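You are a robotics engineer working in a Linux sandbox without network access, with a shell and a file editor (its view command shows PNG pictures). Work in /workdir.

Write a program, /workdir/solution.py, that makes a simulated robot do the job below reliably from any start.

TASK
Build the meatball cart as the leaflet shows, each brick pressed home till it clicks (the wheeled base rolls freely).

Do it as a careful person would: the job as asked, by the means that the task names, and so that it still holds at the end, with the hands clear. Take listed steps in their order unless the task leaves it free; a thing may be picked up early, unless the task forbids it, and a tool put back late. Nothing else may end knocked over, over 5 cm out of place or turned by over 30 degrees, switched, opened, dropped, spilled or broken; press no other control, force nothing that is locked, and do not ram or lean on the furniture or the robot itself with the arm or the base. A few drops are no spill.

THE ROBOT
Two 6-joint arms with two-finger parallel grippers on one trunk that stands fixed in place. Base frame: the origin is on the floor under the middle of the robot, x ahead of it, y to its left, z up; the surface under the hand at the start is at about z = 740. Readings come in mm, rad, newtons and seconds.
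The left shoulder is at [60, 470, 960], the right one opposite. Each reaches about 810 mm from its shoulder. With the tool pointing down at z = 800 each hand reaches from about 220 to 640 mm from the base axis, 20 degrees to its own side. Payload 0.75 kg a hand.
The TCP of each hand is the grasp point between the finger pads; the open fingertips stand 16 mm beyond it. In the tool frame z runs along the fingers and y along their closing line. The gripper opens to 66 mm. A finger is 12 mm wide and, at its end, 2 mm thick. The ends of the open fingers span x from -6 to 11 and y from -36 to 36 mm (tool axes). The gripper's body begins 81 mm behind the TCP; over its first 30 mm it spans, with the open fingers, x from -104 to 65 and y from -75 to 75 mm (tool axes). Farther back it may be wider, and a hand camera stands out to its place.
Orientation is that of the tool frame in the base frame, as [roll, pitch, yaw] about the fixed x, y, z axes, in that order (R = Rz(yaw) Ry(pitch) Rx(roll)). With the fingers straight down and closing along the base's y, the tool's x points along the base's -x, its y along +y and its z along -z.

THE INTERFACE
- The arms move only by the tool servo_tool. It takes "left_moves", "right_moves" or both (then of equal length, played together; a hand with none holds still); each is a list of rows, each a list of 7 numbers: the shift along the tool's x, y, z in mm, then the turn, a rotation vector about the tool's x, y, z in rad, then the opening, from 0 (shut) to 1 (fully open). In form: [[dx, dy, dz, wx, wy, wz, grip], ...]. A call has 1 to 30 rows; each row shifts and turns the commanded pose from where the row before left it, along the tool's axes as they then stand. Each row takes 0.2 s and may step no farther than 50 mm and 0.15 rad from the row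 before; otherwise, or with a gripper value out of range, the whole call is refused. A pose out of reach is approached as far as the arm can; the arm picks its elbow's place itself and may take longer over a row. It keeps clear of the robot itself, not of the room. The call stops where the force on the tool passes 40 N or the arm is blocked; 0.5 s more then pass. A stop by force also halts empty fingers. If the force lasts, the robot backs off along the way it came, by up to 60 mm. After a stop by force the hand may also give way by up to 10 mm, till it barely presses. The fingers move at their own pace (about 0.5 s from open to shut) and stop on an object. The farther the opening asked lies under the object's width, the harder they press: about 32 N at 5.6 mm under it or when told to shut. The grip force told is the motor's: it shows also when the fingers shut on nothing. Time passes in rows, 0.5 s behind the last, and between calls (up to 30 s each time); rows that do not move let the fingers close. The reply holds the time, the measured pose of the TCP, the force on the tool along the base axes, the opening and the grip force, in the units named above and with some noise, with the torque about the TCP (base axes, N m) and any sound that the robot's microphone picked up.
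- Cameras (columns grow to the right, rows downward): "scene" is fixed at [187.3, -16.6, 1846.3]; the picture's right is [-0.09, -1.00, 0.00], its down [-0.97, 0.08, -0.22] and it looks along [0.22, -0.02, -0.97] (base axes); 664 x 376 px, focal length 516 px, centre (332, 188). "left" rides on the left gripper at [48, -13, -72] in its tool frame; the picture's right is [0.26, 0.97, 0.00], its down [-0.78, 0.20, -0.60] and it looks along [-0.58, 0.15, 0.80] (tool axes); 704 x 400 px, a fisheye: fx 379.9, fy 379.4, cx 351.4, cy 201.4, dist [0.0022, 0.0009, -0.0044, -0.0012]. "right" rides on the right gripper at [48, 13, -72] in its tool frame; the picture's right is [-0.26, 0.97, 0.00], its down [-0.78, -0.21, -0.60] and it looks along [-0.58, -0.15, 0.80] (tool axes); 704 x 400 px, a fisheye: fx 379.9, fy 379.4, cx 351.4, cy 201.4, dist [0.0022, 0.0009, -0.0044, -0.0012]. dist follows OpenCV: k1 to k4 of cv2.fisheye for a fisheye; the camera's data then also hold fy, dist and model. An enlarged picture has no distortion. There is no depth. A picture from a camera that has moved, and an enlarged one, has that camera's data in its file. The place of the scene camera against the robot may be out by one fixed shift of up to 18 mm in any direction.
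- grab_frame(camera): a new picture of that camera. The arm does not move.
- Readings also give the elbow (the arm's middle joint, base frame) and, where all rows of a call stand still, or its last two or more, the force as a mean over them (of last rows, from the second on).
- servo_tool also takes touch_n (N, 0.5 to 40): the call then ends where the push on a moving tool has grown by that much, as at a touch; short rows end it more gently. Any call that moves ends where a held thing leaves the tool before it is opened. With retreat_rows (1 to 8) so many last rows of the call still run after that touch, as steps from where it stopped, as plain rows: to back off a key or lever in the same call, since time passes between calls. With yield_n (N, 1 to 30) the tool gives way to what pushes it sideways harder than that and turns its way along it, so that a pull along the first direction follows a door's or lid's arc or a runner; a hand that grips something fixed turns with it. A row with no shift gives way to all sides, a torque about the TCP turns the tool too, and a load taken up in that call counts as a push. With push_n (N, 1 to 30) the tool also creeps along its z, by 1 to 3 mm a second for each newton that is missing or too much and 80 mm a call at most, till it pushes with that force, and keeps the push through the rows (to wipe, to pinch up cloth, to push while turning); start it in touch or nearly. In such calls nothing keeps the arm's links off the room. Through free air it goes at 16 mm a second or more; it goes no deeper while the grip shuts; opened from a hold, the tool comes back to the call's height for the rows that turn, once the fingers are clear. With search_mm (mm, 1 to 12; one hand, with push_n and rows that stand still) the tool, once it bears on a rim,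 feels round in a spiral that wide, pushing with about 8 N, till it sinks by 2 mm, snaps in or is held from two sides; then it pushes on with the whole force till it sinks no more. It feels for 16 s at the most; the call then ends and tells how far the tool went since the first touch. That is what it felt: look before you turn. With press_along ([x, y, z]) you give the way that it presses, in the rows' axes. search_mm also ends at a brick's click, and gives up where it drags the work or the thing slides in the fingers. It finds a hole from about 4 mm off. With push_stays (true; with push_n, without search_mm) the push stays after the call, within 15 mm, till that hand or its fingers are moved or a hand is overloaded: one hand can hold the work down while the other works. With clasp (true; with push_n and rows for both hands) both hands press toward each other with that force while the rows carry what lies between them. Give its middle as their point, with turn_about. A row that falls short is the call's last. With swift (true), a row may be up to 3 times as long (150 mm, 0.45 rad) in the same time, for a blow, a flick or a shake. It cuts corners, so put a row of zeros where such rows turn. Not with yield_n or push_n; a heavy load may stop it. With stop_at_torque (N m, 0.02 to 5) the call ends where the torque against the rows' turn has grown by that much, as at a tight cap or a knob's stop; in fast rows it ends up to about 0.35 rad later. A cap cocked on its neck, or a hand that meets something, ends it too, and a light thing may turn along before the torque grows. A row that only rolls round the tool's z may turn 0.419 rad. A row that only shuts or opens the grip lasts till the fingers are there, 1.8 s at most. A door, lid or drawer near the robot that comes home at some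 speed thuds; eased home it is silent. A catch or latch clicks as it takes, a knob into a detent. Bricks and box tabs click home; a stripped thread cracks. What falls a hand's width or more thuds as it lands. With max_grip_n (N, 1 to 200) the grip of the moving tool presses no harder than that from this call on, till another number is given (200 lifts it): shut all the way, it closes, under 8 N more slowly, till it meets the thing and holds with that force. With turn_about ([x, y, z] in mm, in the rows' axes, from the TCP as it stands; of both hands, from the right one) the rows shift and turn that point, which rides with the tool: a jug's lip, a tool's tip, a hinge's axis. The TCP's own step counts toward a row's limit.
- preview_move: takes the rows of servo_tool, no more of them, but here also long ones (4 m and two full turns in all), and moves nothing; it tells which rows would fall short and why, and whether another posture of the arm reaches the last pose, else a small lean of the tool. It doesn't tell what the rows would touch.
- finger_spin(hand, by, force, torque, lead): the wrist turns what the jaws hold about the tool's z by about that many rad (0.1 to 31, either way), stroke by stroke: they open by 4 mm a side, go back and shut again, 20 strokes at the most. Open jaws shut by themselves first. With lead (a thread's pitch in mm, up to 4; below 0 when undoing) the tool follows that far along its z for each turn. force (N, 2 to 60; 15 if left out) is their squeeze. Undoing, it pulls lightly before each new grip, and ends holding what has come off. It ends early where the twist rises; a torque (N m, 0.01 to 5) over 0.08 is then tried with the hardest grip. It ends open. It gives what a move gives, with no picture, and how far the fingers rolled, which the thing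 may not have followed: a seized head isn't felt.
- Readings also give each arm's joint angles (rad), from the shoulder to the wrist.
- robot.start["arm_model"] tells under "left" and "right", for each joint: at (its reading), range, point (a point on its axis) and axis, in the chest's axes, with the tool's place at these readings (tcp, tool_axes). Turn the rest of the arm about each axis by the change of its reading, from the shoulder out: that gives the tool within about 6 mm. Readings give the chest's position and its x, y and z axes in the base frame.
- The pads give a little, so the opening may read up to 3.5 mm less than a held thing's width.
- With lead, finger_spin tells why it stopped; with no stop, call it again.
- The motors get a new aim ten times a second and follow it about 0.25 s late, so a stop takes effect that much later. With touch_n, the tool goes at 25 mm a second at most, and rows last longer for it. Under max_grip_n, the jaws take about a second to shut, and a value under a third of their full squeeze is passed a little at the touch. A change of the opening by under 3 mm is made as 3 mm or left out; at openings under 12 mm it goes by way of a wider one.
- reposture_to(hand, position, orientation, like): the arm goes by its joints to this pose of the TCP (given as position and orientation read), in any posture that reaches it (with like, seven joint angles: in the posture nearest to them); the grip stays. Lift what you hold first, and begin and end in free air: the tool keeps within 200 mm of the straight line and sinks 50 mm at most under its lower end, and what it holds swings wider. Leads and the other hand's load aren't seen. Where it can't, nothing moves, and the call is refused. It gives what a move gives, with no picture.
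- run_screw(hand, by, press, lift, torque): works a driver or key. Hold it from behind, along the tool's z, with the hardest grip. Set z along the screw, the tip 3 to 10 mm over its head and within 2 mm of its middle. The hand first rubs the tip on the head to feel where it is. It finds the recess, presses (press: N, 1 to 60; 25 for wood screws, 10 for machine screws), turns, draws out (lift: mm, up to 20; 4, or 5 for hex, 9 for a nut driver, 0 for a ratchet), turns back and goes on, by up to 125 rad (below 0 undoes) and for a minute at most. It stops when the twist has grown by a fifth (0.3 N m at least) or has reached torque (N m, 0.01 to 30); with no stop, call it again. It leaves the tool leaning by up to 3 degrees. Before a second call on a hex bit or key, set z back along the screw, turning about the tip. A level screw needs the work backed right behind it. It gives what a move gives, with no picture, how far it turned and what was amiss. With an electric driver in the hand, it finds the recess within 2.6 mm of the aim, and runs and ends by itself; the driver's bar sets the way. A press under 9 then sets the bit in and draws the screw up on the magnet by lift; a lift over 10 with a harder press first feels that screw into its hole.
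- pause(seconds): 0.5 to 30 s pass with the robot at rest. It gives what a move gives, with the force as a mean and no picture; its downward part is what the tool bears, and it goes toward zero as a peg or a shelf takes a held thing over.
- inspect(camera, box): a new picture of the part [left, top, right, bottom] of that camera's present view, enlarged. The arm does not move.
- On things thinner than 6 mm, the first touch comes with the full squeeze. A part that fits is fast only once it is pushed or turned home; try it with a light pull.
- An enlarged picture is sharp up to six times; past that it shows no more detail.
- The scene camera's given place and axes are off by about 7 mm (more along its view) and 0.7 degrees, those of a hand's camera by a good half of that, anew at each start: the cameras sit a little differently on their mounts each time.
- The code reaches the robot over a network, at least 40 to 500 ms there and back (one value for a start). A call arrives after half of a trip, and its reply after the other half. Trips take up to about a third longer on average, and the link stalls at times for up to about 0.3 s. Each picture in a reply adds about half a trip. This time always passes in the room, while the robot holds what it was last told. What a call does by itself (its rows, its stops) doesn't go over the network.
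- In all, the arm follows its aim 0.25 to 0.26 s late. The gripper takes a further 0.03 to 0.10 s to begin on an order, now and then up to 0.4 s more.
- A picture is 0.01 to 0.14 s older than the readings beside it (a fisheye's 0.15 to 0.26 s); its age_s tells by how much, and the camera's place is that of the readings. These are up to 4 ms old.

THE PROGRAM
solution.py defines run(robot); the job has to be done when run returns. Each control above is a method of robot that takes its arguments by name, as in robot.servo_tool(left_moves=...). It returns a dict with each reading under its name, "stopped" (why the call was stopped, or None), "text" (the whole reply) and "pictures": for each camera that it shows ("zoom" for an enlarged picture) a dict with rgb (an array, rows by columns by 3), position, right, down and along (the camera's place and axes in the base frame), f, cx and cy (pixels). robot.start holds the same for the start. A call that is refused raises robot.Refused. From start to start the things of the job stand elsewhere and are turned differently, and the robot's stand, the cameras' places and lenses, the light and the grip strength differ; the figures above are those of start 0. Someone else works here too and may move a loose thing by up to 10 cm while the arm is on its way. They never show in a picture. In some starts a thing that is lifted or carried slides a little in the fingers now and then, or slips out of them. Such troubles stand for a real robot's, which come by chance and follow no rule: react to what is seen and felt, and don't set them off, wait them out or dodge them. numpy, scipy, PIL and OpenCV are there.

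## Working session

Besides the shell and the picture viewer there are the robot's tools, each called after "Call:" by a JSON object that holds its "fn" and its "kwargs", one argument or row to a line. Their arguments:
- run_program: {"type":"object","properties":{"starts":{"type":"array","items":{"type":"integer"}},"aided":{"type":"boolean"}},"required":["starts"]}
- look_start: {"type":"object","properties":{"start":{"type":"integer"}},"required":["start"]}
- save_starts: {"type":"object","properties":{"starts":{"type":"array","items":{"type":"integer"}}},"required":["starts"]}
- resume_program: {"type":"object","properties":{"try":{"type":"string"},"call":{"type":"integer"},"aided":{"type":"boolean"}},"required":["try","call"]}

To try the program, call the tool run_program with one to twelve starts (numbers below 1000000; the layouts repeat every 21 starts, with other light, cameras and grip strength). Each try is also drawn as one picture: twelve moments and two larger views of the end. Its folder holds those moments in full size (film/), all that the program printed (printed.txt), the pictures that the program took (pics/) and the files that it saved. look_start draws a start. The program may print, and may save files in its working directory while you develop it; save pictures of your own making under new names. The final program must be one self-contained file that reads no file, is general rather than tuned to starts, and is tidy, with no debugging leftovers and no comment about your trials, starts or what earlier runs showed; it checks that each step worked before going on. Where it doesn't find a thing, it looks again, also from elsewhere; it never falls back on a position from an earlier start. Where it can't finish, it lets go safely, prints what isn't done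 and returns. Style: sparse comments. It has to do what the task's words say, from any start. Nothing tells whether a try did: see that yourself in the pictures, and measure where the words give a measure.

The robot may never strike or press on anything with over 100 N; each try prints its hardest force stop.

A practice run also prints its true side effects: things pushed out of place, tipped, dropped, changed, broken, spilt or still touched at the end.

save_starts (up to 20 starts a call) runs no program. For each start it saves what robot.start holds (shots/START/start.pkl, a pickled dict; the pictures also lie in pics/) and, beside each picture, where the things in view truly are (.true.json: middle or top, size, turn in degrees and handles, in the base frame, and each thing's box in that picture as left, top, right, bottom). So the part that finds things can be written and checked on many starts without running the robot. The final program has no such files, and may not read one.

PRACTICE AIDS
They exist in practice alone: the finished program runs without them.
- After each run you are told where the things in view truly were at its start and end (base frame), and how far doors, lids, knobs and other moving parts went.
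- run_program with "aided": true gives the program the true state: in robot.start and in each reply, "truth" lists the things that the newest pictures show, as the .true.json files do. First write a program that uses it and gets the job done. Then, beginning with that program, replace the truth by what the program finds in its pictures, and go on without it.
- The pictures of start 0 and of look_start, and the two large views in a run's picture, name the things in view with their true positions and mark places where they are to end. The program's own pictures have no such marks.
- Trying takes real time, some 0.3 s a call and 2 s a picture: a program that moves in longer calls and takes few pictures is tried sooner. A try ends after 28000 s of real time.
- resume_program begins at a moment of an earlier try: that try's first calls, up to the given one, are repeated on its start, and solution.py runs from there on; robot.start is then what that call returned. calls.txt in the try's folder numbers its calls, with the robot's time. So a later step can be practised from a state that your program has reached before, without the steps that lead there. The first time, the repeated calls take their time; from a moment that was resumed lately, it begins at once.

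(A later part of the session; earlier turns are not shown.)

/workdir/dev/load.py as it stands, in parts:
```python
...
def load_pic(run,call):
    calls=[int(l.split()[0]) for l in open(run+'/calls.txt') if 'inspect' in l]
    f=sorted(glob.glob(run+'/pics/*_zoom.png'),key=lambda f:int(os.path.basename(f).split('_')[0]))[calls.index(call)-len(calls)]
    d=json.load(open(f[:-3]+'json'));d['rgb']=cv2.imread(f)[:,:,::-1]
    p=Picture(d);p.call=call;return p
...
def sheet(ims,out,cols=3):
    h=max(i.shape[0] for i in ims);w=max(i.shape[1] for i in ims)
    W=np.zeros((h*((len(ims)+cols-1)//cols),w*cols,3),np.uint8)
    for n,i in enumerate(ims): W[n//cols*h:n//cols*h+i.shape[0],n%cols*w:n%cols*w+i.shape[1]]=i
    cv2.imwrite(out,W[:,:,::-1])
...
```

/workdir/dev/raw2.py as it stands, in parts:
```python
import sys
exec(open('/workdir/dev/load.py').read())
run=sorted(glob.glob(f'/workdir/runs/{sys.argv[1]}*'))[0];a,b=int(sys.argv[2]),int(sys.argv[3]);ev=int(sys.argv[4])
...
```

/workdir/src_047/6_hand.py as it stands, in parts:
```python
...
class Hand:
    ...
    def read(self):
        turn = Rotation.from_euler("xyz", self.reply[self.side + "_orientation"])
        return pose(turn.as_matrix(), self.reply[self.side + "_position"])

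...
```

View /tmp/s.png

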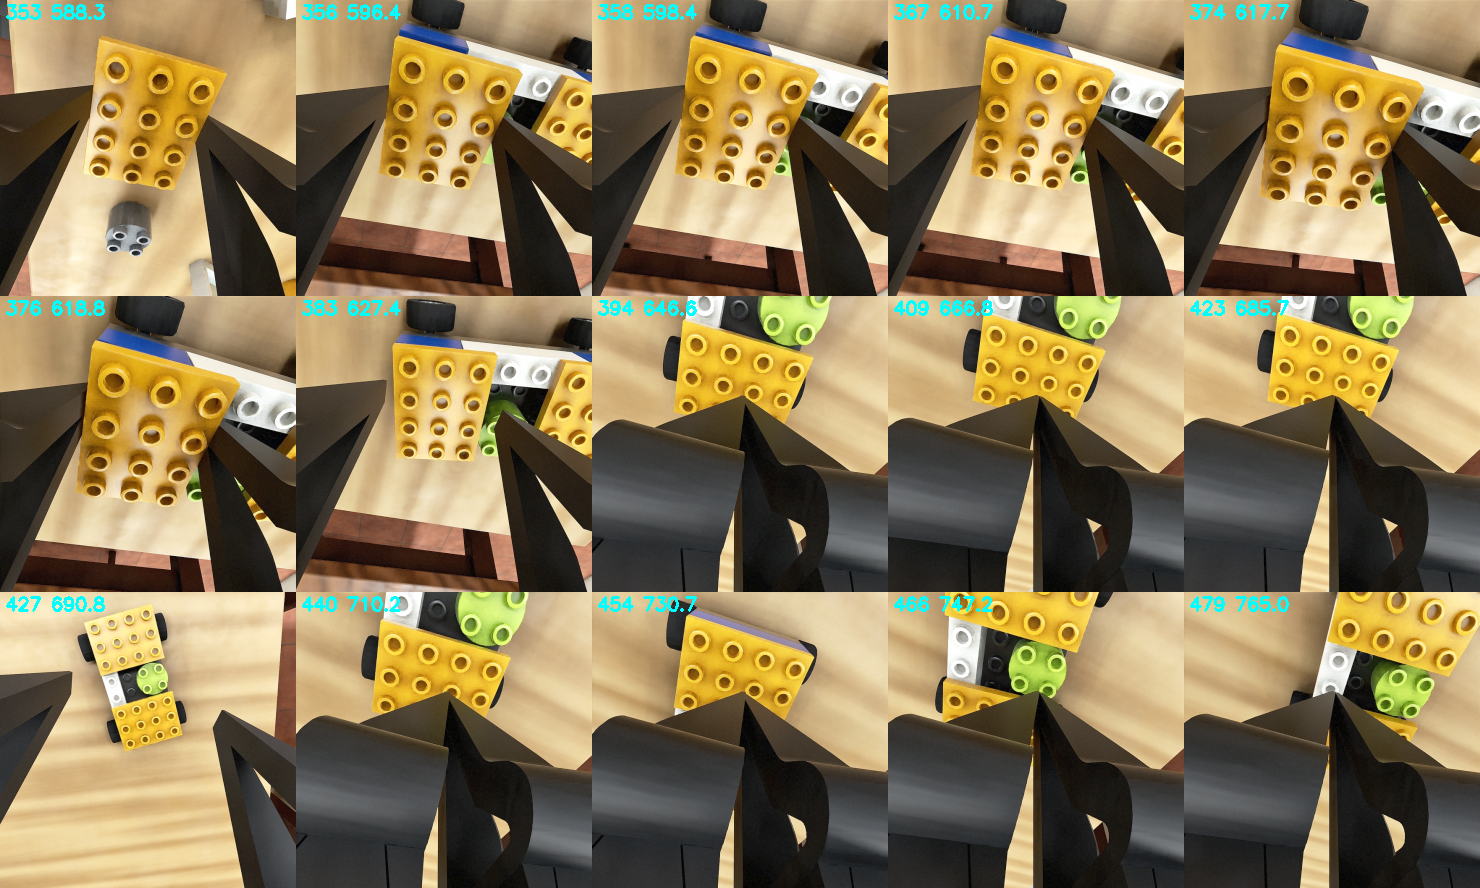

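```bash
cd /workdir && cat > dev/t61.py <<'E'
import glob,re,numpy as np
num=lambda s:[float(x) for x in re.findall(r'-?\d+\.?\d*(?:e-?\d+)?',s)]
for d in sorted(glob.glob('/workdir/runs/03[78]*')+glob.glob('/workdir/runs/04[1569]*')):
    try: L=[l[1:].split('] ',1) for l in open(d+'/notes.txt').read().splitlines()]
    except OSError: continue
    cur=None;out=[]
    for call,t in L:
        t=t.strip();w=t.split()[0]
        if w=='mount': cur=[t.split()[1][0].upper()] if 'plate' in t else None
        if cur is None: continue
        if w=='land': cur=[cur[0],f"L{num(t.split('->')[1])[2]:.1f}"+'!'*('CLICK' in t)]
        elif w=='seen': v=num(t);cur.append(f"s{np.hypot(*v[:2]):.1f}/{v[2]:.1f}" if len(v)>2 else 's?')
        elif w=='hard': v=num(t.split('->')[1]);cur.append(f"H{v[2]:.1f}@{v[3]:.0f}"+'!'*('CLICK' in t))
        elif w=='thumb': cur.append('T'+'!'*('CLICK' in t))
        elif w=='SLID': cur.append('slid')
        elif w=='CAME': cur.append('UP')
        elif w=='heard' and 'pop' in t: cur.append('pop')
        elif w in('DONE','TROUBLE'):
            if any(c[0]=='H' for c in cur[1:]) or 'UP' in cur: out.append(' '.join(cur)+('' if w=='DONE' else ' TR'))
            cur=None
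    if out: print(d.split('start')[-1],' | '.join(out))
E
python3 dev/t61.py
```

```text
17 Y L2.3 s0.2/2.6 H-3.4@34! T | Y L2.8 s0.1/2.8 H-0.1@38 s0.1/0.7 T!
18 Y L2.7 s0.2/2.9 H0.1@35 s0.6/-0.5 T! | Y L2.6 s0.1/2.5 H-0.3@28! T
19 Y L2.4 s0.3/2.4 H-0.2@36 s0.1/0.2 T! | Y L2.1 s0.1/1.7 H-8.5@28! T
2 Y L2.0 s0.1/2.5 H-0.7@27! T | Y L2.1 s0.3/2.3 H-0.8@36 s0.2/-0.3 T! | R L1.0 s0.5/1.6 H-2.0@35 slid s0.5/1.9 T T T!
21 Y L2.7 s0.1/2.9 H-0.1@26! T | Y L2.4 s0.1/2.6 H-0.5@25! T | B L-2.8 s1.9/-2.4 H-2.7@-1 s1.7/2.3 TR
25 Y L4.2 s0.2/2.5 H-1.5@30 s0.2/-0.1 T! | Y L3.7 s0.1/3.3 H-2.1@32! T
22 Y L2.3 s0.1/2.3 H-1.8@34 T | Y L3.3 s0.1/2.4 H-2.0@34 s0.3/-0.2 T!
23 Y L2.1 s0.4/4.8 UP H-1.0@38 s0.2/2.6 T! | Y L2.4 s0.4/2.2 H-8.9@31! T
26 Y L1.8 s0.1/2.0 H-0.4@27! T | Y L2.0 s0.1/2.8 H-2.7@34 s0.2/0.3 T!
28 Y L2.6 s0.1/2.4 H-0.9@38 slid s0.1/0.5 T! | Y L2.4 s0.1/2.9 H-4.4@30 slid s0.1/0.9 T!
29 Y L2.3 s0.1/2.5 H-0.1@27! T | Y L2.4 s0.1/2.7 H-0.4@29! T
30 Y L2.5 s0.0/2.7 H-0.2@36 s0.1/0.8 T! | Y L-0.4 s0.1/1.4 H-1.5@30 s0.3/1.0 T!
31 Y L2.8 s0.3/2.7 H-8.5@32! T | Y L2.6 s0.2/2.5 H-4.5@33! T | B L-0.2 s0.3/-0.0 H-0.8@34! pop T!
32 Y L2.6 s0.2/2.8 H-0.9@27! T
48 Y L3.6 s0.1/2.8 H-0.2@33! T | Y L1.4 s0.5/0.5 H0.7@35! T
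33 Y L3.0 s0.0/2.9 H-0.3@36 T | Y L2.0 s0.0/2.6 H-11.8@29! T | B L-1.0 s0.5/-0.6 H-1.0@30! pop T!
34 Y L4.6 s0.2/2.4 H-2.7@30 s0.4/0.6 T! | Y L1.0 s0.2/2.2 H-2.5@33 s0.3/1.1 T!
35 Y L2.7 s0.3/2.1 H0.5@35 s0.1/0.1 T! | Y L2.5 s0.1/2.5 H-2.6@33! T | R L1.7 s0.7/1.8 H-6.3@28 slid s0.7/1.8 T!
36 Y L3.5 s0.1/3.1 H-0.6@37 s0.0/0.8 T! | Y L2.1 s0.1/2.6 H-0.5@36 s0.1/1.2 T! | R L1.9 s0.5/1.9 H-16.3@20!
37 Y L2.1 s0.3/2.2 H-0.4@37 s0.2/0.2 T! | Y L1.5 s0.1/2.5 H-1.0@37 s0.1/1.4 T!
38 Y L1.1 s0.2/2.0 H-5.1@29! T | Y L2.4 s0.1/3.0 H-5.5@29 slid s0.1/0.3 T!
39 Y L2.8 s0.2/2.6 H0.3@25! T | Y L2.9 s0.1/2.3 H0.2@31! T
40 Y L1.4 s0.1/2.3 H-0.5@37 slid s0.1/0.3 T! | Y L1.9 s0.2/2.1 H-0.2@37 s0.3/1.0 T! | R L2.1 s0.3/2.2 H-15.9@18 pop TR | R L1.4 s0.3/1.8 H-6.4@22 slid s0.2/2.1 T! T T
42 Y L2.2 s0.1/2.8 H-7.4@30! T | Y L2.6 s0.3/2.4 H-2.0@29 T
43 Y L2.4 s0.1/2.6 H-1.2@36 s0.1/0.1 T! | Y L2.2 s0.2/2.6 H-6.0@30 slid s0.1/0.4 T! | R L1.4 s0.7/2.1 H-9.4@13
44 Y L2.4 s0.1/3.7 H-3.3@34 s0.1/0.5 T! | Y L2.6 s0.3/2.6 H-3.1@34! T
45 Y L2.6 s0.1/2.9 H-1.4@36 s0.1/0.8 T! | Y L2.2 s0.1/2.8 H-5.5@30! T
46 Y L2.8 s0.3/2.5 H-0.3@36! T | Y L2.7 s0.1/2.8 H-4.7@33! T
47 Y L2.0 s0.0/2.8 H-0.2@37 s0.1/0.9 T! | Y L2.2 s0.1/2.9 H-0.8@29! T
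49 Y L1.4 s0.3/1.6 H-0.1@38 s0.2/0.3 T! | Y L1.9 s0.1/2.5 H-1.9@31 s0.3/0.8 T!
50 Y L2.7 s0.1/2.9 H-2.2@28 s0.1/0.1 T! | Y L1.8 s0.3/2.2 H-3.4@35 slid s0.2/-0.3 T!
51 Y L2.7 s0.1/2.9 H-7.5@28! T | Y L2.5 s0.0/2.5 H-9.2@29! T
52 Y L2.7 s0.3/2.6 H-2.3@35 s0.2/-0.2 T! | Y L2.5 s0.3/3.7 H-2.8@34 s0.5/0.8 T!
53 Y L2.4 s0.2/2.6 H-0.5@27! T | Y L3.7 s0.3/3.1 H0.5@38 s0.0/1.0 T! | B L-1.1 s0.6/-0.5 H-1.4@38! pop T!
54 Y L1.6 s0.0/1.9 H0.3@35 s0.1/0.6 T! | Y L-0.3 s0.3/1.1 H-3.8@32 slid s0.3/1.1 T!
55 Y L2.3 s0.2/2.4 H-0.4@25! T | Y L2.1 s0.1/2.4 H-1.2@28! T
56 Y L2.2 s0.1/2.7 H-2.3@28 slid s0.2/1.3 T! | Y L2.8 s0.1/2.4 H-4.9@28 slid s0.1/0.7 T!
57 Y L0.3 s0.2/2.4 H-5.3@29! T | Y L1.6 s0.1/2.5 H-0.4@0 s0.1/1.4 T!
58 Y L4.4 s0.2/2.3 H-1.8@34 T | Y L1.8 s0.1/2.7 H-1.6@38 s0.1/2.1 T!
59 Y L2.1 s0.3/2.6 H-1.3@38 s0.2/0.6 T! | Y L1.8 s0.1/2.8 H-6.2@31 slid s0.2/0.4 T!
60 Y L1.8 s0.2/1.6 H0.7@37 s0.2/0.2 T! | Y L2.9 s0.2/2.5 H-4.6@32! T | B L-0.3 s0.5/-0.4 H-0.6@31!
61 Y L2.6 s0.2/2.6 H-0.4@36! T | Y L2.8 s0.3/2.8 H-3.8@28! T
63 Y L2.9 s0.2/3.0 H-2.6@32! T | Y L2.4 s0.1/2.9 H-2.0@-1 s0.2/0.3 T!
64 Y L2.5 s0.2/2.8 H-0.9@25! T | Y L2.4 s0.3/3.5 H-3.3@32! T
69 Y L1.2 s0.2/1.4 H0.8@36 s0.3/0.8 T! | Y L3.2 s0.4/2.1 H0.1@28! T | R L2.5 s0.4/2.4 H2.6@24! pop T! pop T T T T T T T T T T T
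72 Y L2.4 s0.1/2.8 H-6.4@33! T | Y L0.9 s0.2/2.0 H-5.4@30! T
```

```bash
cd /workdir && cmp solution.py dev/sol_052.py && cmp solution.py runs/052_start84/solution.py && echo "tested file in place"; grep -n -i -E "\b(start [0-9]|trial|earlier run|truth|pickle|import os|sleep|debug|todo)" solution.py; grep -c "print(" solution.py; grep -n -E "#" solution.py | grep -v -- "-----" | sed -E 's/^([0-9]+):.*# /\1 /' | cut -c1-110 | head -70; python3 - <<'E'
import glob
for d in sorted(glob.glob('/workdir/runs/052_*')):
    L=[l.split() for l in open(d+'/calls.txt') if l[0].isdigit()]
    L=[(int(l[0]),float(l[1]),l[3]) for l in L]
    slow=[(a[0],round(b[1]-a[1])) for a,b in zip(L,L[1:]) if a[2]=='inspect' and b[1]-a[1]>13 and a[0]>75]
    pairs=[L[i][0] for i in range(75,len(L)-6) if [x[2] for x in L[i:i+7:2]]==['inspect']*4]
    print(d[-7:],'long thinks',slow,'runs of looks',pairs)
E
```

```text
tested file in place
5
247 the hollow of its underside
323 The leaflet: step, part, place.
496 Ranges of log(R/G), log(B/G) and log G, taken against the table's wood.
541 of the cart, whose two ends look much alike
556 glare bleaches it
670 they tell the top of a part on its side from its bottom
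742 the robot keeps its hands out of this corner
744 What the readings may be off by: the arm's stand, its joints, its tool, and what changes with the posture.
878 How far the aim of each joint leads its reading at rest, and by how much friction widens that.
881 How far the aims of shoulder and elbow have to lead for each N mm of load.
910 the joint angles last gone for, and the lead that their aim had
912 the fingertips in the camera's frame
913 the kind of part held, and its pose in the fingertips' frame
914 how and where it was taken
915 its pose after the last slide
916 bricks heard to go home and stay so, and bricks heard to come loose
1029 near its limit the robot may drop the push without telling of a stop
1165 the hand's poses at which taking it failed
1187 what ought to stand on the table
1191 how far each cell lies inside the table's edge
1484 how far each open finger may stand off
1779 For the left arm; the right one's are mirrored.
1803 whether the part was on its studs at the last look
1813 Beside one neighbour the part comes in at a slant and rolls the cart a little, which lines the two up.
1816 the height at which it may first touch something
1818 The windows stand outside the axles, where a hard push tips the cart.
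1822 They, and the big round parts that a push turns in the fingers, are pushed only from below this height.
1883 how many of the leaflet's parts are on the cart
1885 how many of the pops heard have been seen to
1886 kinds that a search has not found
1920 the commanded pose is not what it is taken to be
2113 no click must fall into the time of a picture, which brings no sound
2115 a cart that has tipped may throw it off as it comes down
2147 it holds for the next landing too
2382 it has come down on something, and is left there
start75 long thinks [(780, 14)] runs of looks []
start76 long thinks [] runs of looks []
start77 long thinks [] runs of looks [263]
start78 long thinks [] runs of looks []
start79 long thinks [] runs of looks []
start80 long thinks [] runs of looks [976, 978, 980, 982, 984]
start81 long thinks [] runs of looks []
start82 long thinks [] runs of looks []
start83 long thinks [(521, 14)] runs of looks []
start84 long thinks [] runs of looks []
```

```bash
cd /workdir && python3 - <<'E'
import sys
exec(open('/workdir/dev/load.py').read())
ims=[]
for run,a,b in [('052_start80',955,1010),('052_start77',248,280),('052_start83',508,535)]:
    d='/workdir/runs/'+run
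    C=[int(l.split()[0]) for l in open(d+'/calls.txt') if 'inspect' in l]
    for c in [c for c in C if a<=c<=b]:
        im=cv2.resize(load_pic(d,c).rgb,(180,180),interpolation=cv2.INTER_AREA);im=(255*(im/255.)**.7).astype(np.uint8)
        cv2.putText(im,f'{run[-2:]}:{c}',(3,14),0,.5,(0,255,255),2);ims.append(im)
sheet(ims,'/tmp/s.png',8)
E
```

```text
(no output)
```

View /tmp/s.png

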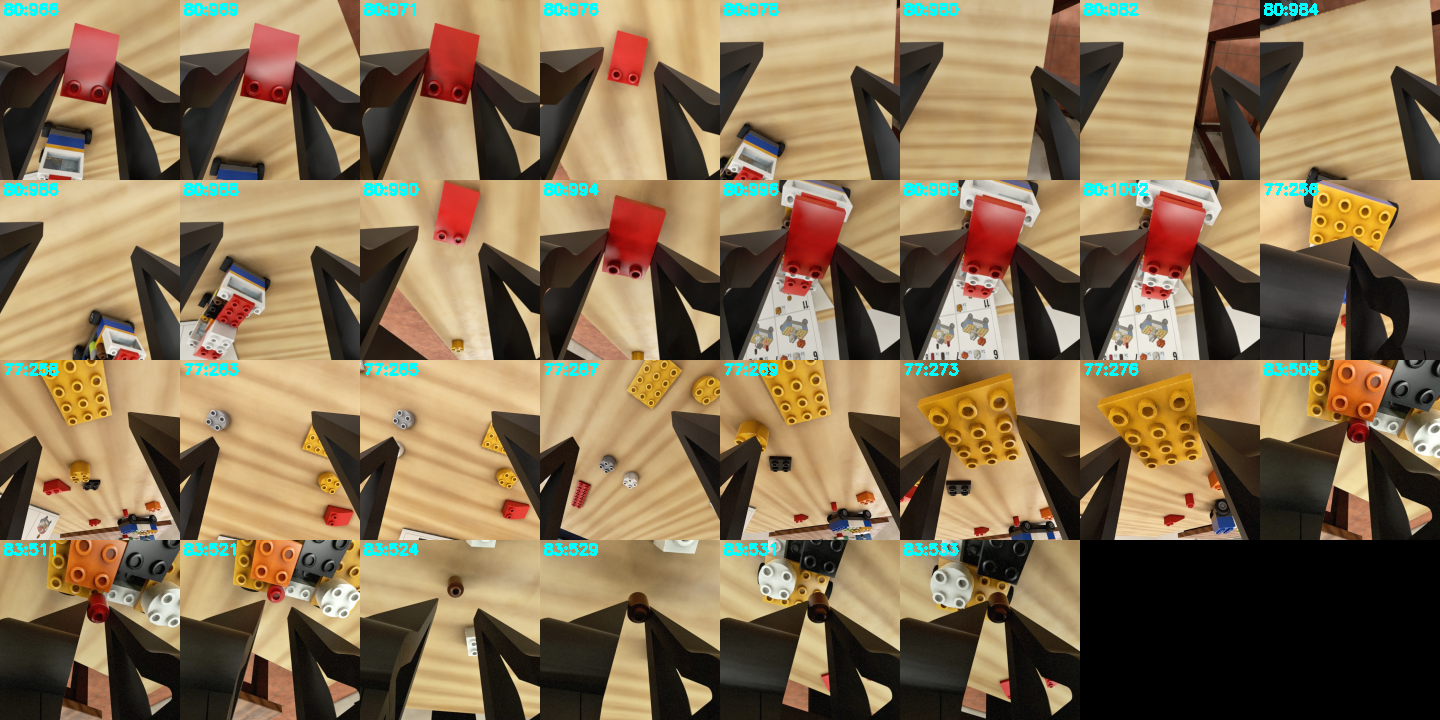

